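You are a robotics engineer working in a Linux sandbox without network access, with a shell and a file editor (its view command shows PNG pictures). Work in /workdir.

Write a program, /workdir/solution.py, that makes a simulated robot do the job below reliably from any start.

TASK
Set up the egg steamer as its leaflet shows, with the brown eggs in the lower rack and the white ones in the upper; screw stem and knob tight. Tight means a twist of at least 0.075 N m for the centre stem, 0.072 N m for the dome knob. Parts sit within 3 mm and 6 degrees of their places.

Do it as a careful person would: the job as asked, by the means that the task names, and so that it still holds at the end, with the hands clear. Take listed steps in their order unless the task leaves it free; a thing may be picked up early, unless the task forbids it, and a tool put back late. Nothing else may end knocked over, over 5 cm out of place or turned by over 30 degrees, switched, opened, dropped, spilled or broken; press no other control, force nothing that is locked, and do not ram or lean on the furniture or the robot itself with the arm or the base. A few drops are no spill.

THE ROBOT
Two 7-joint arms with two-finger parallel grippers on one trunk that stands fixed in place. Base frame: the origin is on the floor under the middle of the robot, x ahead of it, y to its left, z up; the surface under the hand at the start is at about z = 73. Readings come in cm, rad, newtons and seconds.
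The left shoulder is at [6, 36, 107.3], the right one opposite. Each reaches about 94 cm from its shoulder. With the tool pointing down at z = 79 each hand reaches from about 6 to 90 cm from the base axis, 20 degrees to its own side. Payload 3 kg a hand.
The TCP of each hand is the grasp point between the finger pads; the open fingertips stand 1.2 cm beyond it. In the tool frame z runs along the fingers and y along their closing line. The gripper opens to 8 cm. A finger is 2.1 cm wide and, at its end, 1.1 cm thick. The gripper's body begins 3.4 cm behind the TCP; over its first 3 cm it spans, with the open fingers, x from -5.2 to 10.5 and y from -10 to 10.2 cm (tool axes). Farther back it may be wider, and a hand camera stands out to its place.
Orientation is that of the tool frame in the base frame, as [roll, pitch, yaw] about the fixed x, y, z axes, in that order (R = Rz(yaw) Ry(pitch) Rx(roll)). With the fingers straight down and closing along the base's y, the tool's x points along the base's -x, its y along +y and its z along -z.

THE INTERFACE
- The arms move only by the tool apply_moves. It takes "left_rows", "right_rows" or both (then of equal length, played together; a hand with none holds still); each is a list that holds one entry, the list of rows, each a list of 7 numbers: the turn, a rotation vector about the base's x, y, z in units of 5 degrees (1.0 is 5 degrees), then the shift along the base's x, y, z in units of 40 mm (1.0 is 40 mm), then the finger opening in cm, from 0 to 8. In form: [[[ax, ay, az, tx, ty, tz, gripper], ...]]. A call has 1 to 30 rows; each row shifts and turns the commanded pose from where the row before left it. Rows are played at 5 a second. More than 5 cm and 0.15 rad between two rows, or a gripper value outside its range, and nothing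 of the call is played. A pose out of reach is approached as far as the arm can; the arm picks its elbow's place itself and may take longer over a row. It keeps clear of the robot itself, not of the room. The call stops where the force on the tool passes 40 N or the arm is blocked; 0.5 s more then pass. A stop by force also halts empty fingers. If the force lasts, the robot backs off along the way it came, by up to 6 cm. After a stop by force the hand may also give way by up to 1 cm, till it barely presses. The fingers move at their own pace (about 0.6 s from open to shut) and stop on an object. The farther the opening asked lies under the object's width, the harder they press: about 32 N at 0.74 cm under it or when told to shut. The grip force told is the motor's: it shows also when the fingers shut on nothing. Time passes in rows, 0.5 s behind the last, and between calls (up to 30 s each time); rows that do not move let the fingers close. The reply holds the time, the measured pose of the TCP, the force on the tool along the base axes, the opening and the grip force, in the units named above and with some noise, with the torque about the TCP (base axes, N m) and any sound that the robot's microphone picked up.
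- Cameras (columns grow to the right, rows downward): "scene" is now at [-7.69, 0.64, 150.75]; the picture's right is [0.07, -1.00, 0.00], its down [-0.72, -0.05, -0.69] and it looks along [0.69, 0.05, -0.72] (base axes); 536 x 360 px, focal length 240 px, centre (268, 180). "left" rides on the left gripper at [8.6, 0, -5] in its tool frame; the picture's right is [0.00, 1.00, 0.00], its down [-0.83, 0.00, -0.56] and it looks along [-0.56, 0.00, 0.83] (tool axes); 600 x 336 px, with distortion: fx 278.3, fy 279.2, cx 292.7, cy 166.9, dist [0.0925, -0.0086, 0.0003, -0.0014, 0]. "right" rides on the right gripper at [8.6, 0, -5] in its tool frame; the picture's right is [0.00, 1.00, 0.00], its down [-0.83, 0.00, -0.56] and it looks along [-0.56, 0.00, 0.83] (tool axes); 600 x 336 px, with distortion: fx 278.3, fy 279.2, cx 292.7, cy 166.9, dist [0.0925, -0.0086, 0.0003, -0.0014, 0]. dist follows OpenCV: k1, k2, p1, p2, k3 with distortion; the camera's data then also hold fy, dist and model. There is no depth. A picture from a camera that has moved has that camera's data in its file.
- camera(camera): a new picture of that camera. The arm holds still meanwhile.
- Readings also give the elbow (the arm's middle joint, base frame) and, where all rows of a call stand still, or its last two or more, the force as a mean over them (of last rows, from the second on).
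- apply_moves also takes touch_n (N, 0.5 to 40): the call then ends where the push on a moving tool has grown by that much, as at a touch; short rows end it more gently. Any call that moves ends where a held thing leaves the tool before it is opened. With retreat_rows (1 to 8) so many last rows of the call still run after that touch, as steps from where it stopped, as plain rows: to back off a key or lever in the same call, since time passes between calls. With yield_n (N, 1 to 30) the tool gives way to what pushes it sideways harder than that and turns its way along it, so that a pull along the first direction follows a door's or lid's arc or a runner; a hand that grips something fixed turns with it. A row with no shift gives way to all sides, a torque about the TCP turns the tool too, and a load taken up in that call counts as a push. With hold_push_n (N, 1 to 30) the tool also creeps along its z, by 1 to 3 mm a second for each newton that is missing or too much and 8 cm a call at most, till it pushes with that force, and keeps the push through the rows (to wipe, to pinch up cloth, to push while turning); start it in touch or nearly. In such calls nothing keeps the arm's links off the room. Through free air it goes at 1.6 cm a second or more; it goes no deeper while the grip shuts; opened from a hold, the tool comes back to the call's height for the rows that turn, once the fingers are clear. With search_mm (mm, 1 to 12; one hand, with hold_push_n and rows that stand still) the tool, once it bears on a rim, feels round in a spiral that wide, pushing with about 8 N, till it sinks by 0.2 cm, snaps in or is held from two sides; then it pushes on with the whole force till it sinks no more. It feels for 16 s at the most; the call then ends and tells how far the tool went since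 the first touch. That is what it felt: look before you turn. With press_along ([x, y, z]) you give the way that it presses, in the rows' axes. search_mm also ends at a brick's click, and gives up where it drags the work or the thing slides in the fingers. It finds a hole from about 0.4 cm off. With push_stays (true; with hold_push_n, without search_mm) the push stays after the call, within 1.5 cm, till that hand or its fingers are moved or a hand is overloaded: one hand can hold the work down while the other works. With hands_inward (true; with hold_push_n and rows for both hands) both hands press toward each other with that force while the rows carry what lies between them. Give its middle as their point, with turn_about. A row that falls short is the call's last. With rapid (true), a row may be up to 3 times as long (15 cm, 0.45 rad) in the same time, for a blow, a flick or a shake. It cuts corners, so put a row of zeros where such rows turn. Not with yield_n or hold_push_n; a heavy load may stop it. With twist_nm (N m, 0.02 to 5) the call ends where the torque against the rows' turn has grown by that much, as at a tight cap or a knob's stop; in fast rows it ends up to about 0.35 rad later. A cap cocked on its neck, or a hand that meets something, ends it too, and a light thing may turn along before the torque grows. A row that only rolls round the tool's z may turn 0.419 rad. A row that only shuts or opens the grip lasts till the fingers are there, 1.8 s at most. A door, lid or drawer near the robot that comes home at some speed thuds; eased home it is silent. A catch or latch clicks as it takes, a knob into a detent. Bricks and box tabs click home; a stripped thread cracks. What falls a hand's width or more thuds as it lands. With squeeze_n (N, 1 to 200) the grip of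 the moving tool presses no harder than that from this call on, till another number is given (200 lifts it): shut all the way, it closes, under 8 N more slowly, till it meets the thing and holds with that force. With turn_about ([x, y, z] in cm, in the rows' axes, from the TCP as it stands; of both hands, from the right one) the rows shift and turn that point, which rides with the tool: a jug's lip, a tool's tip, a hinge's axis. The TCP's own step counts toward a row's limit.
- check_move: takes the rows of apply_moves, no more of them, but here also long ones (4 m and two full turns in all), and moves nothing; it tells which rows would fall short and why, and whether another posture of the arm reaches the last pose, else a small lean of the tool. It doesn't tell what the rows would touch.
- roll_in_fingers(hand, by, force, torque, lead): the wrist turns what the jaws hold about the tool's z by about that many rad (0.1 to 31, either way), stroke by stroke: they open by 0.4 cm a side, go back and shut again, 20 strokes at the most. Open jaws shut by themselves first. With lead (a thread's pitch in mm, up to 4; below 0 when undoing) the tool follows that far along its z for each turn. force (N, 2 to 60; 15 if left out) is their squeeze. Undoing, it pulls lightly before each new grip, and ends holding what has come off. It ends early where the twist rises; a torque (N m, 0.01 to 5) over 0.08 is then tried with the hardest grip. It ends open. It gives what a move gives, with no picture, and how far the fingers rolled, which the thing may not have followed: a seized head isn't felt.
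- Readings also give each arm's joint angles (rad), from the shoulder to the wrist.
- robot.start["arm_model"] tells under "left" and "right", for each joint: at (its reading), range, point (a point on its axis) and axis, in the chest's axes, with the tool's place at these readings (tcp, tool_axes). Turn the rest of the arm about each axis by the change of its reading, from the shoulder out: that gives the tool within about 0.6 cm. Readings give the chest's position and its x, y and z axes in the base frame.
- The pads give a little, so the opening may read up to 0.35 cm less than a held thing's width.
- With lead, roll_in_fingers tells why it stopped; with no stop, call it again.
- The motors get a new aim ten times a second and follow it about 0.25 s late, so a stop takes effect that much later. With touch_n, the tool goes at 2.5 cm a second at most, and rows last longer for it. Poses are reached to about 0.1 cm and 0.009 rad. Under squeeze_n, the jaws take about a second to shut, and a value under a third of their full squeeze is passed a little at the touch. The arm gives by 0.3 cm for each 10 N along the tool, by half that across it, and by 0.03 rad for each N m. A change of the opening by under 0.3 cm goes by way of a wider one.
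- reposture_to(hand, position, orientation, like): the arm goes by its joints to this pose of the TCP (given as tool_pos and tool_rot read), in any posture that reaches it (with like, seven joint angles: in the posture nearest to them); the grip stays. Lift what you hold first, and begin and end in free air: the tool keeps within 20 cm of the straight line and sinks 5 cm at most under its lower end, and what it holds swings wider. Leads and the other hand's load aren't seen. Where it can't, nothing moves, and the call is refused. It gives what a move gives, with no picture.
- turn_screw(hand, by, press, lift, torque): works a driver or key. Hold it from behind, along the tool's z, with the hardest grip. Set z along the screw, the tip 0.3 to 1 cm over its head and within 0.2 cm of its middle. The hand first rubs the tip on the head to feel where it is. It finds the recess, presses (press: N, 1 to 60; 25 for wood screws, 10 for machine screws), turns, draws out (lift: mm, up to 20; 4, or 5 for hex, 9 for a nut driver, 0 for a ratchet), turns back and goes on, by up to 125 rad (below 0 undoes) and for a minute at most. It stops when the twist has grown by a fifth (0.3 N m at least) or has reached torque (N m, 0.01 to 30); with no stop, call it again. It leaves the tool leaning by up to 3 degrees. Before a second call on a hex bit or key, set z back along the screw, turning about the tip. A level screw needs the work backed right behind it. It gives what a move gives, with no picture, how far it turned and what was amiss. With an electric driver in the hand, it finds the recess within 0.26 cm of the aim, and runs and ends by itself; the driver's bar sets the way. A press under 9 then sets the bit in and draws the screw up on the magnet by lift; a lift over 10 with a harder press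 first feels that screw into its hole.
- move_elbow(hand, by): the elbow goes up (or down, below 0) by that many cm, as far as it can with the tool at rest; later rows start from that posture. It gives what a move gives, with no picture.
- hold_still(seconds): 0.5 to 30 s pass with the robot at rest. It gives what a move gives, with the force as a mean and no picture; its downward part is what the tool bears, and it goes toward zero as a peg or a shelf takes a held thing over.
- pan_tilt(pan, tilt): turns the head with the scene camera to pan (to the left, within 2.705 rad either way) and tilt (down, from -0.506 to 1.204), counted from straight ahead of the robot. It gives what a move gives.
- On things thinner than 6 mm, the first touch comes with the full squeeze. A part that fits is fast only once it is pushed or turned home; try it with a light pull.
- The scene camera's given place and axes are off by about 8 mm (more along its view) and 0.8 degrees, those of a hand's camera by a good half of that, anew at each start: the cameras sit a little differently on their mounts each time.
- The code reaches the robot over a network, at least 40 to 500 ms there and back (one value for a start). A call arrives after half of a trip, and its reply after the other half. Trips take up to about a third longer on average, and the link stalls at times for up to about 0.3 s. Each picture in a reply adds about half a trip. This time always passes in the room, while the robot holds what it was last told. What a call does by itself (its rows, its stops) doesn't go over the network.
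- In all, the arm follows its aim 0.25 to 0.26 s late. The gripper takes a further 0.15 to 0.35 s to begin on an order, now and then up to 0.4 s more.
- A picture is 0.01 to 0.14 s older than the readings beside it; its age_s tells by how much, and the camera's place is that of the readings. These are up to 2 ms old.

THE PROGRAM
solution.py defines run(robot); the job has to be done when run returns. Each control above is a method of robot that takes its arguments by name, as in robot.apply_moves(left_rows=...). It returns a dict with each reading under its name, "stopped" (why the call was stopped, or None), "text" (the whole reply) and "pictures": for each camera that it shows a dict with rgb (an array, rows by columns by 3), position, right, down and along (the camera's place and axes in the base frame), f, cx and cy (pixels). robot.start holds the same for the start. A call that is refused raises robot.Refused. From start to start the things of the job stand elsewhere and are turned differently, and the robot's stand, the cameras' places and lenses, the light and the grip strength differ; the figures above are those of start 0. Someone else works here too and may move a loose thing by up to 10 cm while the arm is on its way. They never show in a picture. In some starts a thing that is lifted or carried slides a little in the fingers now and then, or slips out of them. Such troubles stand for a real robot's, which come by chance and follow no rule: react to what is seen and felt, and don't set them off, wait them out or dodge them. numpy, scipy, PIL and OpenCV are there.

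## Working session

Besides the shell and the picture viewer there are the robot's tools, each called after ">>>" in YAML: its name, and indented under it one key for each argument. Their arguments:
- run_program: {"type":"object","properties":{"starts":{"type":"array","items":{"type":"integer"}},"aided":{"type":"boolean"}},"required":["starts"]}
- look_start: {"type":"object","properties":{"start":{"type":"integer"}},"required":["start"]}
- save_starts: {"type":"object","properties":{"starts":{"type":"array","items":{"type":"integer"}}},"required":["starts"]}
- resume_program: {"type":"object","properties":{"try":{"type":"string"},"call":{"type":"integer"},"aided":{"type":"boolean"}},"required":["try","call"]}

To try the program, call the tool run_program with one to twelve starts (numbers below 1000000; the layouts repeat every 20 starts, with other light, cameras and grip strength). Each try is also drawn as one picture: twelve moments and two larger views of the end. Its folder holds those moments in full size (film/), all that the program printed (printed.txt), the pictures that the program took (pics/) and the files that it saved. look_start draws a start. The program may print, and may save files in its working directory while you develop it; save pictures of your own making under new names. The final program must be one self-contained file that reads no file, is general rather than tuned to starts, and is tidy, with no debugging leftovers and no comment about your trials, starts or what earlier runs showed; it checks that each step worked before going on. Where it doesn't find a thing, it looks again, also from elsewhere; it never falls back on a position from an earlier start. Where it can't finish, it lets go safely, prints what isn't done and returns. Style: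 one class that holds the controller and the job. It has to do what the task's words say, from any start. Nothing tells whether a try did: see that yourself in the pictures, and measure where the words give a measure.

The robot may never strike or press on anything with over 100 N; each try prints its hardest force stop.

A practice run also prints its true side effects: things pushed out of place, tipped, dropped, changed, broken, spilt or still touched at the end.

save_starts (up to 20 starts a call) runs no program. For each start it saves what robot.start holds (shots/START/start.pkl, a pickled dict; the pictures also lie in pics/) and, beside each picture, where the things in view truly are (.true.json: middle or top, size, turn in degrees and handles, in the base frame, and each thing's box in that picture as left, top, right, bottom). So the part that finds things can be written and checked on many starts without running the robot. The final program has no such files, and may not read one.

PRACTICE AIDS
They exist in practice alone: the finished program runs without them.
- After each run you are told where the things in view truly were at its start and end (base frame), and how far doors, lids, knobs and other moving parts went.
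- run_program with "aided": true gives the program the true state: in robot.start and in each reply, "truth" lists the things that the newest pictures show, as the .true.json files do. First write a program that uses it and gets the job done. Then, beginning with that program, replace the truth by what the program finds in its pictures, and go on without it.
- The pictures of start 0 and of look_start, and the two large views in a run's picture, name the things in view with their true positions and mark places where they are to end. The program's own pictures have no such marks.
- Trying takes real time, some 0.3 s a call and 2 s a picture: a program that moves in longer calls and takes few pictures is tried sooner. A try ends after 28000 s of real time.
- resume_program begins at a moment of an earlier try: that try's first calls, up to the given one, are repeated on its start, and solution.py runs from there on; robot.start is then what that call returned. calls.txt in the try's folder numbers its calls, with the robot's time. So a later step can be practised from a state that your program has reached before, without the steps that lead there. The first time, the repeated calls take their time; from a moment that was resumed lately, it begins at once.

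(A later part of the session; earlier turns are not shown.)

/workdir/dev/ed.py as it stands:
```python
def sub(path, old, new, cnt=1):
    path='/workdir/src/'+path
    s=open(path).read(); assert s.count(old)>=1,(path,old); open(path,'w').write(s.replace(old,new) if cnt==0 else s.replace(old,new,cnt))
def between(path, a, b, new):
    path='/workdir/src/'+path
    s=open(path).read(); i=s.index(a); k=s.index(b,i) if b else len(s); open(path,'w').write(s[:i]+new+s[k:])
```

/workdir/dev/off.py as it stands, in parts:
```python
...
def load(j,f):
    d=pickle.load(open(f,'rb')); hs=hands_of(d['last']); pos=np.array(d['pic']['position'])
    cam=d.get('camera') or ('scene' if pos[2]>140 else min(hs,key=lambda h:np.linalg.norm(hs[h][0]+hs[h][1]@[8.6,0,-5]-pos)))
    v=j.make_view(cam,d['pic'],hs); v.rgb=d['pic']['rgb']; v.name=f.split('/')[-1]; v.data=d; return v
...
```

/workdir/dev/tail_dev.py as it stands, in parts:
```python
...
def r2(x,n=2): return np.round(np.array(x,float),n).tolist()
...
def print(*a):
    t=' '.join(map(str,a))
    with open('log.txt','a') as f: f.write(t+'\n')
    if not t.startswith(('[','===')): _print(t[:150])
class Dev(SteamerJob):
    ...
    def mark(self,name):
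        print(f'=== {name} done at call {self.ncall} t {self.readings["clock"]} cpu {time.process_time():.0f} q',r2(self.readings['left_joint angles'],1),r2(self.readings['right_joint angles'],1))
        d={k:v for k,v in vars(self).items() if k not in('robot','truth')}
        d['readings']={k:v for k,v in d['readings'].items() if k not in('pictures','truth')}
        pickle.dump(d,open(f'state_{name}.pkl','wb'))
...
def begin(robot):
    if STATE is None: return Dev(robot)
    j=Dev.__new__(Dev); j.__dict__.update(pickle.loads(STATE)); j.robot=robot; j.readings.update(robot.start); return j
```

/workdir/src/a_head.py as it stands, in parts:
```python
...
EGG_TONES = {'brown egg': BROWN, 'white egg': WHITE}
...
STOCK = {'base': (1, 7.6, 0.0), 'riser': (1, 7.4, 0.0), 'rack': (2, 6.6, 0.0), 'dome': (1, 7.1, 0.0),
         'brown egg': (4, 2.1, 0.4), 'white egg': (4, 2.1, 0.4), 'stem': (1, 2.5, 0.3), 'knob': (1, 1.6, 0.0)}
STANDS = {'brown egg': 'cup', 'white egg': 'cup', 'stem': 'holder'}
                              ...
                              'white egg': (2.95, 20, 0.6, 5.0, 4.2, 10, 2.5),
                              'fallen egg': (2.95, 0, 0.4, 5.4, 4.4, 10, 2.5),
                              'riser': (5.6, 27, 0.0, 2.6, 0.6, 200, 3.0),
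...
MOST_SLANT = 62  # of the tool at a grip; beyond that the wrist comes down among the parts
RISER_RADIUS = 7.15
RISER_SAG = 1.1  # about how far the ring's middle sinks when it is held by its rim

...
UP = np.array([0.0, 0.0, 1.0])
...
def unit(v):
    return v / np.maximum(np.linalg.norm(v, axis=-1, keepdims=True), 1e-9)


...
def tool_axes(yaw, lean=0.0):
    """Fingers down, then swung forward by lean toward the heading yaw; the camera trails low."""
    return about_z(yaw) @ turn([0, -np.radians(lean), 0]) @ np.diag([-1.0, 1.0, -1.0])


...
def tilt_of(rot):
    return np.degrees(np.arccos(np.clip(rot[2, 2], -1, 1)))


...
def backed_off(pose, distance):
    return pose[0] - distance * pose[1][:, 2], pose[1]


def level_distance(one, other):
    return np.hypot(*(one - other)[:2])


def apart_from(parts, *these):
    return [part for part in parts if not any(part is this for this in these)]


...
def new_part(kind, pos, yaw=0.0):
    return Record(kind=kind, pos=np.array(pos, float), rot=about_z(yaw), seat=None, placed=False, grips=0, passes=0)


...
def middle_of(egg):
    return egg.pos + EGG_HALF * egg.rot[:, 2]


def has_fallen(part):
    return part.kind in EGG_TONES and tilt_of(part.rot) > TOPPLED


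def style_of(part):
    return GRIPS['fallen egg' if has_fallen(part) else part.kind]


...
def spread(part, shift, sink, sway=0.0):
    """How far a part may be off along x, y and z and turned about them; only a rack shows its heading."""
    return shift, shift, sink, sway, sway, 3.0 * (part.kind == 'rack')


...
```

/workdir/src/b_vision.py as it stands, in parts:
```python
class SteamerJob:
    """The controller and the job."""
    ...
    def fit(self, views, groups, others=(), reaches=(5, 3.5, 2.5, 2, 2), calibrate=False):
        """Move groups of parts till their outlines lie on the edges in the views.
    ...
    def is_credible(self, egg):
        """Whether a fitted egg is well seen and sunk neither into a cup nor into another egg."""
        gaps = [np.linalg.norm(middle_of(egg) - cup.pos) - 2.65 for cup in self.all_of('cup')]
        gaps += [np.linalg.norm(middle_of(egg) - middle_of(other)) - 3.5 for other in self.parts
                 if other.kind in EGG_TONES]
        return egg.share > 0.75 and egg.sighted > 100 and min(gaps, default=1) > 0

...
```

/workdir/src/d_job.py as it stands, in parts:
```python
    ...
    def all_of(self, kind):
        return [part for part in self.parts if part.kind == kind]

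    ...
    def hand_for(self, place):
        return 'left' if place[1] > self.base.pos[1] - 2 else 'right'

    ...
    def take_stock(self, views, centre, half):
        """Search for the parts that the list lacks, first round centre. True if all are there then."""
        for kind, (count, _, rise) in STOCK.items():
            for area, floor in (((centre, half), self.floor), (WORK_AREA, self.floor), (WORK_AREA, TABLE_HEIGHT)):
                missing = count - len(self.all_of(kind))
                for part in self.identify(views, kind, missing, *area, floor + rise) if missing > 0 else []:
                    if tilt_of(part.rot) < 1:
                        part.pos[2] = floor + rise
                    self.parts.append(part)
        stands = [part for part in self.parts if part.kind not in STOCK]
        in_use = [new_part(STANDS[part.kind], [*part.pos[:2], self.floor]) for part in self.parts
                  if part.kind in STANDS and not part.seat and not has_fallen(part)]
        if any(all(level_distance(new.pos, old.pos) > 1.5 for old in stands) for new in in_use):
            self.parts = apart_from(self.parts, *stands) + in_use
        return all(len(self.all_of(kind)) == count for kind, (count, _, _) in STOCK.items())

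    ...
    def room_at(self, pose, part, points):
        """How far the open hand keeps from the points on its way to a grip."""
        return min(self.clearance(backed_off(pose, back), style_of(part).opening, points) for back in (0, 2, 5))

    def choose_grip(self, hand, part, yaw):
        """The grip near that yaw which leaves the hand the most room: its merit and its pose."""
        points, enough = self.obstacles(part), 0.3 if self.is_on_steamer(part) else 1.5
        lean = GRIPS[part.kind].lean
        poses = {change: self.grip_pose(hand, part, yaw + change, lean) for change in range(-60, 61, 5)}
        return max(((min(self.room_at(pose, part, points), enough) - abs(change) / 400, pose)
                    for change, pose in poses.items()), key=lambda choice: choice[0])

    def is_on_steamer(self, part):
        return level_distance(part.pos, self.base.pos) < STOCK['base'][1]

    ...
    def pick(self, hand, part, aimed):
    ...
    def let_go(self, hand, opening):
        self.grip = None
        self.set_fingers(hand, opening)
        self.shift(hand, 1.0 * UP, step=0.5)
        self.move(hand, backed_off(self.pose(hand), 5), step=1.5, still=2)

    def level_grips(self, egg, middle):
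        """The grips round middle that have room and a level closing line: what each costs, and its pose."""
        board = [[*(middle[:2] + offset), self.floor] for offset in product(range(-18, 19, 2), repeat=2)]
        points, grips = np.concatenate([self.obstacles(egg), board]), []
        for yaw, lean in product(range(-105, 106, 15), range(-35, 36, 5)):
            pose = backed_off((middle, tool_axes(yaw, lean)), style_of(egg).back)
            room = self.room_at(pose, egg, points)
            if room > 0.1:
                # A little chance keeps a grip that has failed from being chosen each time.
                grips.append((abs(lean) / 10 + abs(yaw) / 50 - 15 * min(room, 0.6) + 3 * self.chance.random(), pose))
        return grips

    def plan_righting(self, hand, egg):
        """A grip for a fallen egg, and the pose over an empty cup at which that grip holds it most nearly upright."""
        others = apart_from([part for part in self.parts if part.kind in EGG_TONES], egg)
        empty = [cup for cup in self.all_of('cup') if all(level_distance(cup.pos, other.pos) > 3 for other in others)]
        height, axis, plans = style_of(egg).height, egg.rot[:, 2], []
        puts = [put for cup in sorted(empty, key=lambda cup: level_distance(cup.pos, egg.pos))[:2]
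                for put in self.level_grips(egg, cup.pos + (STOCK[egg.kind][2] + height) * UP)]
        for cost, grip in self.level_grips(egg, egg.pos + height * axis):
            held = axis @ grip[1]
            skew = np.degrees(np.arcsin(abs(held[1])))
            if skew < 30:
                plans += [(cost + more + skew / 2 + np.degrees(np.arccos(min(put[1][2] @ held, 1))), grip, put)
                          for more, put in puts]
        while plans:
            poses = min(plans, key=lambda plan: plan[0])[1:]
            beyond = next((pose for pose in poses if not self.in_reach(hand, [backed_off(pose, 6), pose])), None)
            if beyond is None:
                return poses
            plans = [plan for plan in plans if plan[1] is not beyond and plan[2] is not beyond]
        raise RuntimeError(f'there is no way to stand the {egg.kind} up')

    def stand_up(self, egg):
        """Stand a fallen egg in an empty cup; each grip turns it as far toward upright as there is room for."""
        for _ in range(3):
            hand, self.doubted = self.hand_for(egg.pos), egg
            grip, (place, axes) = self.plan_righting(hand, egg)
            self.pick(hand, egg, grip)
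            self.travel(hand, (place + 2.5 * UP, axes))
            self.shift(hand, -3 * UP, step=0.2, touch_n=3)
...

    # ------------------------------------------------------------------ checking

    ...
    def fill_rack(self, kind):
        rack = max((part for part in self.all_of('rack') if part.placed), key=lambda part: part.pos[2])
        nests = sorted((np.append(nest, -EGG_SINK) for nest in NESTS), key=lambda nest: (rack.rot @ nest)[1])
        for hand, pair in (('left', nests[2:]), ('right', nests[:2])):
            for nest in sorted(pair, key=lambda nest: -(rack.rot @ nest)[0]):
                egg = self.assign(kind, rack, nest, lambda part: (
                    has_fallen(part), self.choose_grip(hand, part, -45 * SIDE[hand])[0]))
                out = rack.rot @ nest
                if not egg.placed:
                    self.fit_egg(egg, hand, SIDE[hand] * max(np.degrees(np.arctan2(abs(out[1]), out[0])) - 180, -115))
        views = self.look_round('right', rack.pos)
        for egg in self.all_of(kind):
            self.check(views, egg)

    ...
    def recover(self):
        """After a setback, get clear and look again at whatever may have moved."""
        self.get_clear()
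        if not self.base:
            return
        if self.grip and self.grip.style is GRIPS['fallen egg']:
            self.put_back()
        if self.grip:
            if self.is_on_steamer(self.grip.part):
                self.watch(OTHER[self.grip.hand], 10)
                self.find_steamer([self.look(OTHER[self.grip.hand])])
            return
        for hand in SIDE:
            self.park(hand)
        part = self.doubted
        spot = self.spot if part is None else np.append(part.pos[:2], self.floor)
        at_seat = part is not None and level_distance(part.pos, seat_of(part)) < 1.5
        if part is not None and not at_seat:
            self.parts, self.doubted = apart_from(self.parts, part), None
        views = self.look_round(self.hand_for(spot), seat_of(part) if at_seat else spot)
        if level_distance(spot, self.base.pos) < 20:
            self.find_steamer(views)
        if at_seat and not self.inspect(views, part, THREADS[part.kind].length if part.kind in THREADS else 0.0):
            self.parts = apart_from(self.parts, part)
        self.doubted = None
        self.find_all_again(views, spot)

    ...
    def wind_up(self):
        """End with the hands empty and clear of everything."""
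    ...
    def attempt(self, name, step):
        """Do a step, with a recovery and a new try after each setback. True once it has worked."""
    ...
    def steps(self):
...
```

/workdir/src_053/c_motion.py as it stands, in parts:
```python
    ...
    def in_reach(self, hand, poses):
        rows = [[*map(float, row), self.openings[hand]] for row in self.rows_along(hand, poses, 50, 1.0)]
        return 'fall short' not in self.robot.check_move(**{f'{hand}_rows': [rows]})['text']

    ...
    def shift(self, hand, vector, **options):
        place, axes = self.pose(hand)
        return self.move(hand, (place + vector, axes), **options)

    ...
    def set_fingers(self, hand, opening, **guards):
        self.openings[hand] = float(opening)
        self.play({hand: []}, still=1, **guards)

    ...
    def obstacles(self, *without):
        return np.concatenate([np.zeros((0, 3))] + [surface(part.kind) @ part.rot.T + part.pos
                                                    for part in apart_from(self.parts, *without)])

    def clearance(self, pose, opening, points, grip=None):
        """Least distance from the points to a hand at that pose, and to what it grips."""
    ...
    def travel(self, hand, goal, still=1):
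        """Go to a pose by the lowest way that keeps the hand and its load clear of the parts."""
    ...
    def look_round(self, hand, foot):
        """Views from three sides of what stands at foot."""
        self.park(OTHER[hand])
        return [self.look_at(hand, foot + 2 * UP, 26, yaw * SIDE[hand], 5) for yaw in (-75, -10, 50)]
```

>>> run_program:
  starts: [1,3,8,12]
  aided: true

```text
start 1: the program ran to its end; ended at 800 s after 372 calls; force stops 0; side effects: none; picture: runs/054_start1/film.png
truly, at the start (base frame, cm): steamer base middle [69.0, 4.5, 77.0], turned -90.0 degrees; egg rack middle [72.4, -28.3, 77.4], turned -90.0 degrees; brown egg middle [53.5, -8.9, 77.4], turned -90.0 degrees; brown egg middle [60.5, -8.9, 77.4], turned -90.0 degrees; brown egg middle [67.5, -8.9, 77.4], turned -90.0 degrees; brown egg middle [74.5, -8.9, 77.4], turned -90.0 degrees; egg rack middle [55.6, -28.3, 77.4], turned -90.0 degrees; white egg middle [53.5, -15.7, 77.4], turned -90.0 degrees; white egg middle [60.5, -15.7, 77.4], turned -90.0 degrees; white egg middle [67.5, -15.7, 77.4], turned -90.0 degrees; white egg middle [74.5, -15.7, 77.4], turned -90.0 degrees; riser ring middle [72.6, 36.0, 77.7], turned -90.0 degrees; steamer dome middle [55.4, 36.0, 78.3], turned -90.0 degrees; centre stem middle [70.0, 19.5, 82.5], turned -90.0 degrees; dome knob middle [59.0, 19.5, 75.2], turned -90.0 degrees; pulp egg holder middle [64.0, -12.3, 75.1], turned -90.0 degrees
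truly, at the end (base frame, cm): steamer base middle [69.0, 4.5, 77.0], turned -90.0 degrees; egg rack middle [72.4, -28.3, 77.4], turned -90.0 degrees; brown egg middle [53.7, -8.8, 77.4], turned -173.0 degrees; brown egg middle [60.5, -8.9, 77.4], turned -90.0 degrees; brown egg middle [67.5, -9.0, 77.4], turned -71.0 degrees; brown egg middle [74.3, -9.0, 77.4], turned 175.0 degrees; egg rack middle [55.6, -28.3, 77.4], turned -90.0 degrees; white egg middle [53.5, -15.7, 77.4], turned -90.0 degrees; white egg middle [60.5, -15.5, 77.4], turned -81.0 degrees; white egg middle [67.5, -15.9, 77.4], turned -29.0 degrees; white egg middle [76.2, -14.5, 78.8], turned -90.0 degrees; riser ring middle [72.6, 36.0, 77.7], turned -90.0 degrees; steamer dome middle [55.4, 36.0, 78.3], turned -90.0 degrees; centre stem middle [70.0, 19.5, 82.5], turned -90.0 degrees; dome knob middle [59.0, 19.5, 75.2], turned -90.0 degrees; mill top nut middle [75.0, -51.3, 73.8], turned -90.0 degrees
INJECT brown egg [54.0, -9.0] h3 off[1.5, 0.4]
Setback at "x": injected
STAND UP brown egg [53.3, -9.1, 77.4] tilt 17 err[-0.0, -0.0, 0.1] T(tilt 18 yaw 9 foot 73.8) v 16
Setback at "x": the brown egg is not where it was set down
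INJECT brown egg [75.0, -9.0] h8 off[1.7, 0.5]
Setback at "x": injected
STAND UP brown egg [74.0, -8.9, 77.6] tilt 55 err[-0.1, -0.0, 0.2] T(tilt 53 yaw 5 foot 73.6) v 39
Setback at "x": the brown egg is not where it was set down
STAND UP brown egg [74.7, -8.6, 77.2] tilt 30 err[0.0, -0.0, 0.0] T(tilt 31 yaw 262 foot 73.3) v 46
Setback at "x": the brown egg is not where it was set down
STAND UP brown egg [74.9, -8.8, 77.4] tilt 17 err[0.1, 0.0, 0.1] T(tilt 19 yaw 248 foot 73.7) v 53
Setback at "x": the brown egg is not where it was set down
INJECT white egg [75.0, -16.0] h7 off[1.7, 1.1]
Setback at "x": injected
INJECT brown egg [68.0, -9.0] h3 off[-0.0, -1.2]
Setback at "x": injected
STAND UP brown egg [67.5, -8.4, 77.4] tilt 16 err[0.1, 0.1, 0.1] T(tilt 16 yaw 3 foot 74.0) v 92
Setback at "x": the brown egg is not where it was set down
INJECT white egg [61.0, -16.0] h7 off[0.0, -1.3]
Setback at "x": injected
INJECT white egg [68.0, -16.0] h5 off[-1.1, 0.1]
Setback at "x": injected
STAND UP white egg [67.9, -15.8, 77.4] tilt 17 err[0.1, 0.0, 0.1] T(tilt 18 yaw 1 foot 73.9) v 107
Setback at "x": the white egg is not where it was set down
END

start 3: the program ran to its end; ended at 1916 s after 743 calls; force stops 0; side effects: steamer egg10 broken; picture: runs/054_start3/film.png
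truly, at the start (base frame, cm): steamer base middle [69.0, 4.5, 77.0], turned -90.0 degrees; egg rack middle [72.4, -28.3, 77.4], turned -90.0 degrees; brown egg middle [53.5, -8.9, 77.4], turned -90.0 degrees; brown egg middle [60.5, -8.9, 77.4], turned -90.0 degrees; brown egg middle [67.5, -8.9, 77.4], turned -90.0 degrees; brown egg middle [74.5, -8.9, 77.4], turned -90.0 degrees; egg rack middle [55.6, -28.3, 77.4], turned -90.0 degrees; white egg middle [53.5, -15.7, 77.4], turned -90.0 degrees; white egg middle [60.5, -15.7, 77.4], turned -90.0 degrees; white egg middle [67.5, -15.7, 77.4], turned -90.0 degrees; white egg middle [74.5, -15.7, 77.4], turned -90.0 degrees; riser ring middle [72.6, 36.0, 77.7], turned -90.0 degrees; steamer dome middle [55.4, 36.0, 78.3], turned -90.0 degrees; centre stem middle [70.0, 19.5, 82.5], turned -90.0 degrees; dome knob middle [59.0, 19.5, 75.2], turned -90.0 degrees; stem holder middle [70.0, 19.5, 75.6], turned -90.0 degrees
truly, at the end (base frame, cm): steamer base middle [69.0, 4.5, 77.0], turned -90.0 degrees; egg rack middle [72.4, -28.3, 77.4], turned -90.0 degrees; brown egg middle [53.5, -8.5, 77.4], turned -91.0 degrees; brown egg middle [60.5, -8.9, 77.4], turned -90.0 degrees; brown egg middle [67.5, -8.9, 77.4], turned -90.0 degrees; brown egg middle [74.5, -8.9, 77.4], turned -90.0 degrees; egg rack middle [55.6, -28.3, 77.4], turned -90.0 degrees; white egg middle [60.5, -15.7, 77.4], turned -90.0 degrees; white egg middle [67.5, -15.7, 77.4], turned -90.0 degrees; white egg middle [74.5, -15.7, 77.4], turned -90.0 degrees; riser ring middle [72.6, 36.0, 77.7], turned -90.0 degrees; steamer dome middle [55.4, 36.0, 78.3], turned -90.0 degrees; centre stem middle [70.0, 19.5, 82.5], turned -90.0 degrees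; dome knob middle [59.0, 19.5, 75.2], turned -90.0 degrees; mill top nut middle [75.0, -51.3, 73.8], turned -90.0 degrees; pepper mill head middle [79.5, -45.2, 74.7], turned -90.0 degrees
INJECT white egg [53.0, -16.0] h3 off[-0.5, 2.4]
Setback at "x": injected
   ! 31 apply_moves ['heard: crash']
Setback at "x": not all parts are to be seen
Setback at "x": not all parts are to be seen
Setback at "x": not all parts are to be seen
Setback at "x": not all parts are to be seen
Setback at "x": not all parts are to be seen
Setback at "x": not all parts are to be seen
Setback at "x": not all parts are to be seen
Setback at "x": not all parts are to be seen
Setback at "x": not all parts are to be seen
Setback at "x": not all parts are to be seen
Setback at "x": not all parts are to be seen
GAVE UP
END

start 8: the program ran to its end; ended at 523 s after 230 calls; force stops 0; side effects: none; picture: runs/054_start8/film.png
truly, at the start (base frame, cm): steamer base middle [69.0, 4.5, 77.0], turned -90.0 degrees; egg rack middle [72.4, -28.3, 77.4], turned -90.0 degrees; brown egg middle [53.5, -8.9, 77.4], turned -90.0 degrees; brown egg middle [60.5, -8.9, 77.4], turned -90.0 degrees; brown egg middle [67.5, -8.9, 77.4], turned -90.0 degrees; brown egg middle [74.5, -8.9, 77.4], turned -90.0 degrees; egg rack middle [55.6, -28.3, 77.4], turned -90.0 degrees; white egg middle [53.5, -15.7, 77.4], turned -90.0 degrees; white egg middle [60.5, -15.7, 77.4], turned -90.0 degrees; white egg middle [67.5, -15.7, 77.4], turned -90.0 degrees; white egg middle [74.5, -15.7, 77.4], turned -90.0 degrees; riser ring middle [72.6, 36.0, 77.7], turned -90.0 degrees; steamer dome middle [55.4, 36.0, 78.3], turned -90.0 degrees; centre stem middle [70.0, 19.5, 82.5],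 turned -90.0 degrees; dome knob middle [59.0, 19.5, 75.2], turned -90.0 degrees; stem holder middle [70.0, 19.5, 75.6], turned -90.0 degrees
truly, at the end (base frame, cm): steamer base middle [69.0, 4.5, 77.0], turned -90.0 degrees; egg rack middle [72.4, -28.3, 77.4], turned -90.0 degrees; brown egg middle [53.5, -8.9, 77.4], turned -90.0 degrees; brown egg middle [60.5, -8.9, 77.4], turned -90.0 degrees; brown egg middle [71.2, -12.1, 76.6], turned -115.0 degrees; brown egg middle [74.6, -8.7, 77.4], turned -83.0 degrees; egg rack middle [55.6, -28.3, 77.4], turned -90.0 degrees; white egg middle [53.7, -15.7, 77.4], turned 170.0 degrees; white egg middle [60.5, -15.7, 77.4], turned -90.0 degrees; white egg middle [67.5, -15.7, 77.4], turned -90.0 degrees; white egg middle [74.5, -15.7, 77.4], turned -90.0 degrees; riser ring middle [72.6, 36.0, 77.7], turned -90.0 degrees; steamer dome middle [55.4, 36.0, 78.3], turned -90.0 degrees; centre stem middle [70.0, 19.5, 82.5], turned -90.0 degrees; dome knob middle [59.0, 19.5, 75.2], turned -90.0 degrees; mill top nut middle [75.0, -51.3, 73.8], turned -90.0 degrees
INJECT white egg [53.0, -16.0] h7 off[1.0, 1.6]
Setback at "x": injected
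STAND UP white egg [53.4, -16.1, 77.5] tilt 44 err[-0.0, -0.1, 0.1] T(tilt 44 yaw 15 foot 73.4) v 16
Setback at "x": the white egg is not where it was set down
INJECT brown egg [75.0, -9.0] h7 off[1.5, -0.6]
Setback at "x": injected
STAND UP brown egg [74.1, -8.8, 77.5] tilt 12 err[0.0, -0.1, 0.1] T(tilt 11 yaw 7 foot 74.2) v 27
Setback at "x": the brown egg is not where it was set down
INJECT brown egg [67.0, -9.0] h9 off[1.8, -1.3]
Setback at "x": injected
STAND UP brown egg [71.2, -12.2, 76.7] tilt 75 err[0.0, -0.1, 0.1] T(tilt 76 yaw -25 foot 73.1) v 50
Setback at "x": there is no way to stand the brown egg up
STAND UP brown egg [71.2, -12.2, 76.7] tilt 77 err[0.0, -0.1, 0.1] T(tilt 76 yaw -25 foot 73.1) v 53
Setback at "x": there is no way to stand the brown egg up
STAND UP brown egg [71.2, -12.2, 76.7] tilt 76 err[0.0, -0.1, 0.1] T(tilt 76 yaw -25 foot 73.1) v 56
Setback at "x": there is no way to stand the brown egg up
STAND UP brown egg [71.2, -12.2, 76.7] tilt 73 err[-0.0, -0.1, 0.1] T(tilt 76 yaw -25 foot 73.1) v 59
Setback at "x": there is no way to stand the brown egg up
STAND UP brown egg [71.2, -12.2, 76.7] tilt 78 err[0.0, -0.1, 0.1] T(tilt 76 yaw -25 foot 73.1) v 62
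Setback at "x": there is no way to stand the brown egg up
STAND UP brown egg [71.2, -12.2, 76.7] tilt 76 err[0.0, -0.1, 0.1] T(tilt 76 yaw -25 foot 73.1) v 65
Setback at "x": there is no way to stand the brown egg up
STAND UP brown egg [71.2, -12.2, 76.7] tilt 76 err[0.0, -0.1, 0.1] T(tilt 76 yaw -25 foot 73.1) v 68
Setback at "x": there is no way to stand the brown egg up
STAND UP brown egg [71.2, -12.2, 76.7] tilt 77 err[0.0, -0.1, 0.1] T(tilt 76 yaw -25 foot 73.1) v 71
Setback at "x": there is no way to stand the brown egg up
STAND UP brown egg [71.2, -12.2, 76.7] tilt 78 err[0.0, -0.1, 0.1] T(tilt 76 yaw -25 foot 73.1) v 74
Setback at "x": there is no way to stand the brown egg up
STAND UP brown egg [71.2, -12.2, 76.7] tilt 77 err[0.0, -0.1, 0.1] T(tilt 76 yaw -25 foot 73.1) v 77
Setback at "x": there is no way to stand the brown egg up
STAND UP brown egg [71.2, -12.2, 76.7] tilt 76 err[0.0, -0.1, 0.1] T(tilt 76 yaw -25 foot 73.1) v 80
Setback at "x": there is no way to stand the brown egg up
GAVE UP
END

start 12: the program ran to its end; ended at 1056 s after 555 calls; force stops 0; side effects: none; picture: runs/054_start12/film.png
truly, at the start (base frame, cm): steamer base middle [69.0, 4.5, 77.0], turned -90.0 degrees; egg rack middle [72.4, -28.3, 77.4], turned -90.0 degrees; brown egg middle [53.5, -8.9, 77.4], turned -90.0 degrees; brown egg middle [60.5, -8.9, 77.4], turned -90.0 degrees; brown egg middle [67.5, -8.9, 77.4], turned -90.0 degrees; brown egg middle [74.5, -8.9, 77.4], turned -90.0 degrees; egg rack middle [55.6, -28.3, 77.4], turned -90.0 degrees; white egg middle [53.5, -15.7, 77.4], turned -90.0 degrees; white egg middle [60.5, -15.7, 77.4], turned -90.0 degrees; white egg middle [67.5, -15.7, 77.4], turned -90.0 degrees; white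 egg middle [74.5, -15.7, 77.4], turned -90.0 degrees; riser ring middle [72.6, 36.0, 77.7], turned -90.0 degrees; steamer dome middle [55.4, 36.0, 78.3], turned -90.0 degrees; centre stem middle [70.0, 19.5, 82.5], turned -90.0 degrees; dome knob middle [59.0, 19.5, 75.2], turned -90.0 degrees; stem holder middle [70.0, 19.5, 75.6], turned -90.0 degrees
truly, at the end (base frame, cm): steamer base middle [69.0, 4.5, 77.0], turned -90.0 degrees; egg rack middle [72.4, -28.3, 77.4], turned -90.0 degrees; brown egg middle [53.8, -8.9, 77.4], turned -100.0 degrees; brown egg middle [56.7, -11.9, 76.6], turned -69.0 degrees; brown egg middle [67.3, -8.8, 77.4], turned -153.0 degrees; brown egg middle [74.5, -8.9, 77.4], turned -90.0 degrees; egg rack middle [55.6, -28.3, 77.4], turned -90.0 degrees; white egg middle [53.6, -15.7, 77.4], turned -145.0 degrees; white egg middle [60.4, -15.7, 77.4], turned -42.0 degrees; white egg middle [67.8, -15.7, 77.4], turned 156.0 degrees; white egg middle [74.5, -15.5, 77.4], turned 77.0 degrees; riser ring middle [72.6, 36.0, 77.7], turned -90.0 degrees; steamer dome middle [55.4, 36.0, 78.3], turned -90.0 degrees; centre stem middle [70.0, 19.5, 82.5], turned -90.0 degrees; dome knob middle [59.0, 19.5, 75.2], turned -90.0 degrees; mill top nut middle [75.0, -51.3, 73.8], turned -90.0 degrees
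r[0.1, -0.1, 0.1] T(tilt 79 yaw -56 foot 72.8) v 56
Setback at "x": the white egg is not where it was set down
STAND UP white egg [74.4, -15.5, 77.4] tilt 33 err[0.0, -0.1, 0.2] T(tilt 34 yaw 162 foot 73.3) v 63
Setback at "x": the white egg is not where it was set down
INJECT white egg [68.0, -16.0] h8 off[-0.6, 1.7]
Setback at "x": injected
STAND UP white egg [67.7, -16.2, 77.6] tilt 56 err[0.1, -0.1, 0.1] T(tilt 56 yaw -12 foot 73.7) v 74
Setback at "x": the white egg is not where it was set down
STAND UP white egg [67.3, -15.8, 77.3] tilt 25 err[0.1, -0.1, 0.1] T(tilt 30 yaw 229 foot 73.4) v 81
Setback at "x": the white egg is not where it was set down
INJECT brown egg [61.0, -9.0] h9 off[-0.8, -2.1]
Setback at "x": injected
STAND UP white egg [60.7, -16.1, 77.6] tilt 9 err[0.1, -0.0, 0.2] T(tilt 9 yaw 3 foot 74.2) v 104
Setback at "x": the white egg is not where it was set down
STAND UP white egg [53.3, -16.1, 77.5] tilt 20 err[0.0, -0.1, 0.2] T(tilt 21 yaw -70 foot 73.8) v 111
Setback at "x": the white egg is not where it was set down
STAND UP brown egg [56.8, -12.0, 76.7] tilt 81 err[0.1, -0.1, 0.1] T(tilt 81 yaw 21 foot 73.6) v 118
Setback at "x": there is no way to stand the brown egg up
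STAND UP brown egg [56.8, -12.0, 76.7] tilt 81 err[0.1, -0.1, 0.1] T(tilt 81 yaw 21 foot 73.6) v 121
Setback at "x": there is no way to stand the brown egg up
STAND UP brown egg [56.8, -12.0, 76.7] tilt 80 err[0.1, -0.1, 0.1] T(tilt 81 yaw 21 foot 73.6) v 136
Setback at "x": there is no way to stand the brown egg up
STAND UP brown egg [56.8, -12.0, 76.7] tilt 81 err[0.1, -0.1, 0.1] T(tilt 81 yaw 21 foot 73.6) v 151
Setback at "x": there is no way to stand the brown egg up
STAND UP brown egg [56.8, -12.0, 76.7] tilt 80 err[0.1, -0.1, 0.1] T(tilt 81 yaw 21 foot 73.6) v 154
Setback at "x": there is no way to stand the brown egg up
STAND UP brown egg [56.8, -12.0, 76.7] tilt 82 err[0.1, -0.1, 0.1] T(tilt 81 yaw 21 foot 73.6) v 169
Setback at "x": there is no way to stand the brown egg up
STAND UP brown egg [56.8, -12.0, 76.7] tilt 82 err[0.1, -0.1, 0.1] T(tilt 81 yaw 21 foot 73.6) v 172
Setback at "x": there is no way to stand the brown egg up
STAND UP brown egg [56.8, -12.0, 76.7] tilt 81 err[0.1, -0.1, 0.1] T(tilt 81 yaw 21 foot 73.6) v 175
Setback at "x": there is no way to stand the brown egg up
STAND UP brown egg [56.8, -12.0, 76.7] tilt 80 err[0.1, -0.1, 0.1] T(tilt 81 yaw 21 foot 73.6) v 178
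Setback at "x": there is no way to stand the brown egg up
GAVE UP
END
```

```bash
cd /workdir && grep -n "found white" runs/054_start1/log.txt | cut -c1-150 | head -5; ls runs/054_start8/state_setback* runs/054_start12/state_setback* | tr '\n' ' '; python - <<'EOF'
exec(open('dev/ed.py').read())
sub('b_vision.py',"""for other in self.parts
                 if other.kind in EGG_TONES]""","""for other in apart_from(self.parts, egg)
                 if other.kind in EGG_TONES]""")
EOF
cat > dev/g5.py <<'EOF'
import pickle,sys,time,numpy as np
src=''.join(open(f'/workdir/src/{n}.py').read() for n in('a_head','b_vision','c_motion','d_job'))
exec(src)
import glob
for run in ('054_start8','054_start12'):
    f=sorted(glob.glob(f'/workdir/runs/{run}/state_setback*'),key=lambda s:int(s.split('setback')[1][:-4]))[-1]
    for remove in (0,1):
        d=pickle.load(open(f,'rb'))
        j=SteamerJob.__new__(SteamerJob); j.__dict__.update(d)
        egg=max((p for p in j.parts if p.kind in EGG_TONES),key=lambda p:tilt_of(p.rot))
        if remove: j.parts=[p for p in j.parts if p is egg or p.kind!=egg.kind]
        print(run,remove,np.round(middle_of(egg),1),np.round(egg.rot[:,2],2),len(j.all_of('cup')))
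        points=j.obstacles(egg); mid=egg.pos+2.95*egg.rot[:,2]
        for back in (0.4,0.8):
          for opening in (5.4,):
            row=[]
            for yaw in range(-90,90,10):
                best=max((min(j.clearance(backed_off((mid,tool_axes(yaw,lean)),back+b),opening,points) for b in (0,2)),lean) for lean in (-15,0,15))
                row.append('%d:%.1f/s%.0f'%(yaw,best[0],np.degrees(np.arcsin(abs(egg.rot[:,2]@tool_axes(yaw)[:,1])))))
            print(' back',back,' '.join(row))
EOF
timeout 400 python -u dev/g5.py
```

```text
34:[200 v72 t444] found white egg False [53.5, -15.72, 74.73] tilt 0.2 yaw 0 sh 0.97/341 err[0.0, -0.0, 0.1] T(tilt 0 yaw 0 foot 74.6) | base [69.01, 
40:[241 v88 t535] found white egg False [76.17, -14.56, 76.02] tilt 2.1 yaw 0 sh 0.93/324 err[0.0, 0.0, 0.0] T(tilt 0 yaw 0 foot 76.0) | base [69.01, 
41:[241 v88 t535] found white egg False [53.56, -15.74, 74.71] tilt 1.0 yaw -0 sh 0.98/341 err[0.0, -0.0, 0.1] T(tilt 0 yaw 0 foot 74.6) | base [69.01
56:[311 v103 t695] found white egg False [60.53, -15.57, 74.67] tilt 0.8 yaw -0 sh 0.96/168 err[0.0, -0.0, 0.1] T(tilt 0 yaw 9 foot 74.6) | base [69.0
61:[332 v107 t736] found white egg False [67.09, -15.66, 74.7] tilt 16.7 yaw 4 sh 0.94/159 err[0.1, 0.0, 0.1] T(tilt 18 yaw 1 foot 73.9) | base [69.0,
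runs/054_start12/state_setback105.pkl runs/054_start12/state_setback129.pkl runs/054_start12/state_setback147.pkl runs/054_start12/state_setback176.pkl runs/054_start12/state_setback192.pkl runs/054_start12/state_setback221.pkl runs/054_start12/state_setback247.pkl runs/054_start12/state_setback265.pkl runs/054_start12/state_setback294.pkl runs/054_start12/state_setback30.pkl runs/054_start12/state_setback320.pkl runs/054_start12/state_setback337.pkl runs/054_start12/state_setback387.pkl runs/054_start12/state_setback411.pkl runs/054_start12/state_setback418.pkl runs/054_start12/state_setback425.pkl runs/054_start12/state_setback451.pkl runs/054_start12/state_setback478.pkl runs/054_start12/state_setback486.pkl runs/054_start12/state_setback512.pkl runs/054_start12/state_setback520.pkl runs/054_start12/state_setback527.pkl runs/054_start12/state_setback59.pkl runs/054_start12/state_setback77.pkl runs/054_start8/state_setback105.pkl runs/054_start8/state_setback141.pkl runs/054_start8/state_setback151.pkl runs/054_start8/state_setback158.pkl runs/054_start8/state_setback166.pkl runs/054_start8/state_setback173.pkl runs/054_start8/state_setback180.pkl runs/054_start8/state_setback188.pkl runs/054_start8/state_setback195.pkl runs/054_start8/state_setback202.pkl runs/054_start8/state_setback210.pkl runs/054_start8/state_setback217.pkl runs/054_start8/state_setback28.pkl runs/054_start8/state_setback57.pkl runs/054_start8/state_setback75.pkl 054_start8 0 [ 71.2 -12.2  76.7] [ 0.76 -0.61  0.22] 8
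 back 0.4 -90:-0.0/s50 -80:-0.4/s40 -70:-0.6/s31 -60:-0.6/s21 -50:-0.7/s11 -40:-0.6/s1 -30:-0.7/s8 -20:-0.6/s18 -10:-0.4/s28 0:-0.2/s37 10:-0.4/s47 20:-0.6/s56 30:-0.6/s65 40:-0.6/s73 50:-0.6/s77 60:-0.5/s75 70:-0.4/s68 80:-0.3/s59
 back 0.8 -90:0.2/s50 -80:-0.2/s40 -70:-0.5/s31 -60:-0.6/s21 -50:-0.8/s11 -40:-0.8/s1 -30:-0.7/s8 -20:-0.5/s18 -10:-0.4/s28 0:-0.0/s37 10:-0.4/s47 20:-0.4/s56 30:-0.4/s65 40:-0.7/s73 50:-0.6/s77 60:-0.5/s75 70:-0.4/s68 80:-0.2/s59
054_start8 1 [ 71.2 -12.2  76.7] [ 0.76 -0.61  0.22] 8
 back 0.4 -90:-0.0/s50 -80:-0.3/s40 -70:-0.5/s31 -60:-0.6/s21 -50:-0.7/s11 -40:-0.6/s1 -30:-0.5/s8 -20:-0.4/s18 -10:-0.2/s28 0:-0.2/s37 10:-0.4/s47 20:-0.6/s56 30:-0.6/s65 40:-0.6/s73 50:-0.6/s77 60:-0.5/s75 70:-0.4/s68 80:-0.3/s59
 back 0.8 -90:0.2/s50 -80:-0.2/s40 -70:-0.4/s31 -60:-0.5/s21 -50:-0.7/s11 -40:-0.5/s1 -30:-0.5/s8 -20:-0.3/s18 -10:0.1/s28 0:-0.0/s37 10:-0.4/s47 20:-0.4/s56 30:-0.4/s65 40:-0.7/s73 50:-0.6/s77 60:-0.5/s75 70:-0.4/s68 80:-0.2/s59
054_start12 0 [ 56.8 -12.   76.7] [-0.9  -0.39  0.16] 8
 back 0.4 -90:-0.2/s65 -80:-0.2/s74 -70:-0.4/s80 -60:-0.5/s79 -50:-0.6/s71 -40:-0.7/s62 -30:-0.6/s53 -20:-0.4/s43 -10:-0.4/s33 0:-0.3/s23 10:-0.4/s13 20:-0.6/s4 30:-0.5/s6 40:-0.7/s16 50:-0.7/s26 60:-0.6/s36 70:-0.6/s46 80:-0.4/s55
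 back 0.8 -90:-0.0/s65 -80:-0.0/s74 -70:-0.3/s80 -60:-0.5/s79 -50:-0.5/s71 -40:-0.8/s62 -30:-0.6/s53 -20:-0.5/s43 -10:-0.4/s33 0:-0.3/s23 10:-0.5/s13 20:-0.6/s4 30:-0.7/s6 40:-0.8/s16 50:-0.7/s26 60:-0.6/s36 70:-0.5/s46 80:-0.4/s55
054_start12 1 [ 56.8 -12.   76.7] [-0.9  -0.39  0.16] 8
 back 0.4 -90:-0.1/s65 -80:-0.2/s74 -70:-0.4/s80 -60:-0.4/s79 -50:-0.6/s71 -40:-0.7/s62 -30:-0.6/s53 -20:-0.4/s43 -10:-0.4/s33 0:-0.2/s23 10:-0.2/s13 20:-0.4/s4 30:-0.4/s6 40:-0.7/s16 50:-0.7/s26 60:-0.6/s36 70:-0.5/s46 80:-0.2/s55
 back 0.8 -90:0.2/s65 -80:0.0/s74 -70:-0.3/s80 -60:-0.5/s79 -50:-0.5/s71 -40:-0.8/s62 -30:-0.6/s53 -20:-0.5/s43 -10:-0.4/s33 0:-0.2/s23 10:0.0/s13 20:-0.3/s4 30:-0.4/s6 40:-0.5/s16 50:-0.7/s26 60:-0.5/s36 70:-0.3/s46 80:-0.1/s55
```

```bash
cd /workdir && python - <<'EOF'
exec(open('dev/ed.py').read())
sub('a_head.py',"'fallen egg': (2.95, 0, 0.4, 5.4,","'fallen egg': (2.95, 0, 0.7, 5.4,")
between('d_job.py',"    def level_grips(","    # ------------------------------------------------------------------ checking",'''    def level_grips(self, egg, middle):
        """The grips round middle that have room and a level closing line: what each costs, and its pose."""
        board = [[*(middle[:2] + offset), self.floor] for offset in product(range(-12, 13, 2), repeat=2)]
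        points, grips = np.concatenate([self.obstacles(egg), board]), []
        for yaw, lean in product(range(-105, 106, 15), range(-35, 36, 5)):
            pose = backed_off((middle, tool_axes(yaw, lean)), style_of(egg).back)
            room = self.room_at(pose, egg, points)
            if room > 0:
                # A little chance keeps a grip that has failed from being chosen each time.
                grips.append((abs(lean) / 10 + abs(yaw) / 50 - 15 * min(room, 0.6) + 3 * self.chance.random(), pose))
        return grips

    def plan_move_to_cup(self, hand, egg, cups):
        """A grip for an egg, and the pose in one of the cups at which that grip holds it most nearly upright."""
        height, axis, plans = style_of(egg).height, egg.rot[:, 2], []
        puts = [put for cup in cups for put in self.level_grips(egg, cup.pos + (STOCK[egg.kind][2] + height) * UP)]
        for cost, grip in self.level_grips(egg, egg.pos + height * axis):
            held = axis @ grip[1]
            skew = np.degrees(np.arcsin(abs(held[1])))
            if skew < MOST_SKEW:
                plans += [(cost + more + skew / 2 + np.degrees(np.arccos(min(put[1][2] @ held, 1))), grip, put)
                          for more, put in puts]
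        while plans:
            poses = min(plans, key=lambda plan: plan[0])[1:]
            beyond = next((pose for pose in poses if not self.in_reach(hand, [backed_off(pose, 6), pose])), None)
            if beyond is None:
                return poses
            plans = [plan for plan in plans if plan[1] is not beyond and plan[2] is not beyond]
        return None

    def move_to_cup(self, egg, cups):
        """Set an egg in one of the cups, turned as far toward upright as one grip allows. False if there is no way."""
        hand, self.doubted = self.hand_for(egg.pos), egg
        plan = self.plan_move_to_cup(hand, egg, cups)
        if plan is None:
            return False
        grip, (place, axes) = plan
        self.pick(hand, egg, grip)
        self.travel(hand, (place + 2.5 * UP, axes))
        self.shift(hand, -3 * UP, step=0.2, touch_n=3)
        self.let_go(hand, self.grip.style.opening)
        views = self.look_round(self.hand_for(place), np.append(place[:2], self.floor))
        self.fit(views, [([egg], spread(egg, 0.3, 0.2, 15))], self.parts, reaches=(9, 6, 4, 2.5, 2))
        if not self.is_credible(egg):
            raise RuntimeError(f'the {egg.kind} is not where it was set down')
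        return True

    def stand_up(self, egg):
        """Stand a fallen egg in an empty cup; where a neighbour leaves no room, that is first moved away."""
        def distance(part):
            return level_distance(part.pos, middle_of(egg))

        for _ in range(5):
            others = [part for part in apart_from(self.parts, egg) if part.kind in EGG_TONES and not part.placed]
            empty = sorted((cup for cup in self.all_of('cup')
                            if all(level_distance(cup.pos, middle_of(other)) > 3 for other in others)), key=distance)
            far = [cup for cup in empty if distance(cup) > 8][-2:]
            if not (self.move_to_cup(egg, empty[:2]) or others and self.move_to_cup(min(others, key=distance), far)):
                break
            if not has_fallen(egg):
                return
        raise RuntimeError(f'there is no way to stand the {egg.kind} up')

''')
sub('a_head.py',"RISER_RADIUS = 7.15\n","MOST_SKEW = 35  # of the fingers' closing line against the waist of an egg\nRISER_RADIUS = 7.15\n")
sub('d_job.py',"has_fallen(part), self.choose_grip(","not has_fallen(part), self.choose_grip(")
sub('d_job.py',"at_seat = part is not None and level_distance(","at_seat = part is not None and part.seat and level_distance(")
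between('d_job.py',"        stands = [part for part in self.parts if part.kind not in STOCK]","        return all(len(self.all_of(kind)) == count",'''        for kind in ('cup', 'holder'):
            known = self.all_of(kind)
            in_use = [new_part(kind, [*part.pos[:2], self.floor]) for part in self.parts
                      if STANDS.get(part.kind) == kind and not part.seat and not has_fallen(part)]
            if sum(all(level_distance(new.pos, old.pos) > 1.5 for old in known) for new in in_use) > len(in_use) / 2:
                self.parts = apart_from(self.parts, *known) + in_use
''')
EOF
cat > dev/g6.py <<'EOF'
NAMES='survey stem orient rack1 brown riser rack2 white dome knob'.split()
def go(j,upto=99):
    for k,(name,step) in enumerate(j.steps()):
        if k<getattr(j,'next',0) or k>upto: continue
        if not j.attempt(name,step):
            print('GAVE UP',name); break
        j.next=k+1; j.mark(NAMES[k])
    j.wind_up(); print('END',getattr(j,'next',0))
MOST_TRIES=6
_lift=Dev.lift; _stand=Dev.stand_up; _mv=Dev.move_to_cup
rng=np.random.default_rng()
count={}; standing=[False]
def stand_up(self,egg):
    standing[0]=True
    try: _stand(self,egg)
    finally: standing[0]=False
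def move_to_cup(self,egg,cups):
    a=r2(middle_of(egg),0); t=tilt_of(egg.rot); r=_mv(self,egg,cups)
    print(' MOVE',egg.kind,a,'%.0f'%t,r,r2(middle_of(egg),0),'%.0f'%tilt_of(egg.rot)); return r
def lift(self):
    p=self.grip.part; k=p.kind; hand=self.grip.hand
    _lift(self)
    if k in EGG_TONES and not standing[0] and not self.is_on_steamer(p):
        count[k]=count.get(k,0)+1
        if count[k] in (1,2):
            mid=middle_of(p); place,axes=self.pose(hand)
            cups=np.array([c.pos for c in self.all_of('cup')]); inward=np.sign(cups.mean(0)-mid)*[1,1,0]
            if count[k]==1:
                up=rng.uniform(2,4); off=rng.uniform(1.5,2.0)*unit(inward)
            else:
                up=rng.uniform(3,5); off=rng.uniform(2.6,3.6)*unit(inward+[rng.uniform(-.3,.3),0,0])
            self.shift(hand,up*UP,step=3); self.shift(hand,off); how='h%.0f off%s'%(up+2.5,r2(off[:2],1))
            self.grip=None
            self.set_fingers(hand,5.4)
            print('INJECT',k,how)
            raise RuntimeError('injected')
Dev.lift=lift; Dev.stand_up=stand_up; Dev.move_to_cup=move_to_cup
def run(robot):
    go(begin(robot),7)
EOF
dev/mk.sh dev/g6.py; awk 'length>120{print FILENAME": "FNR}' src/*.py
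```

```text
1615 solution.py
```

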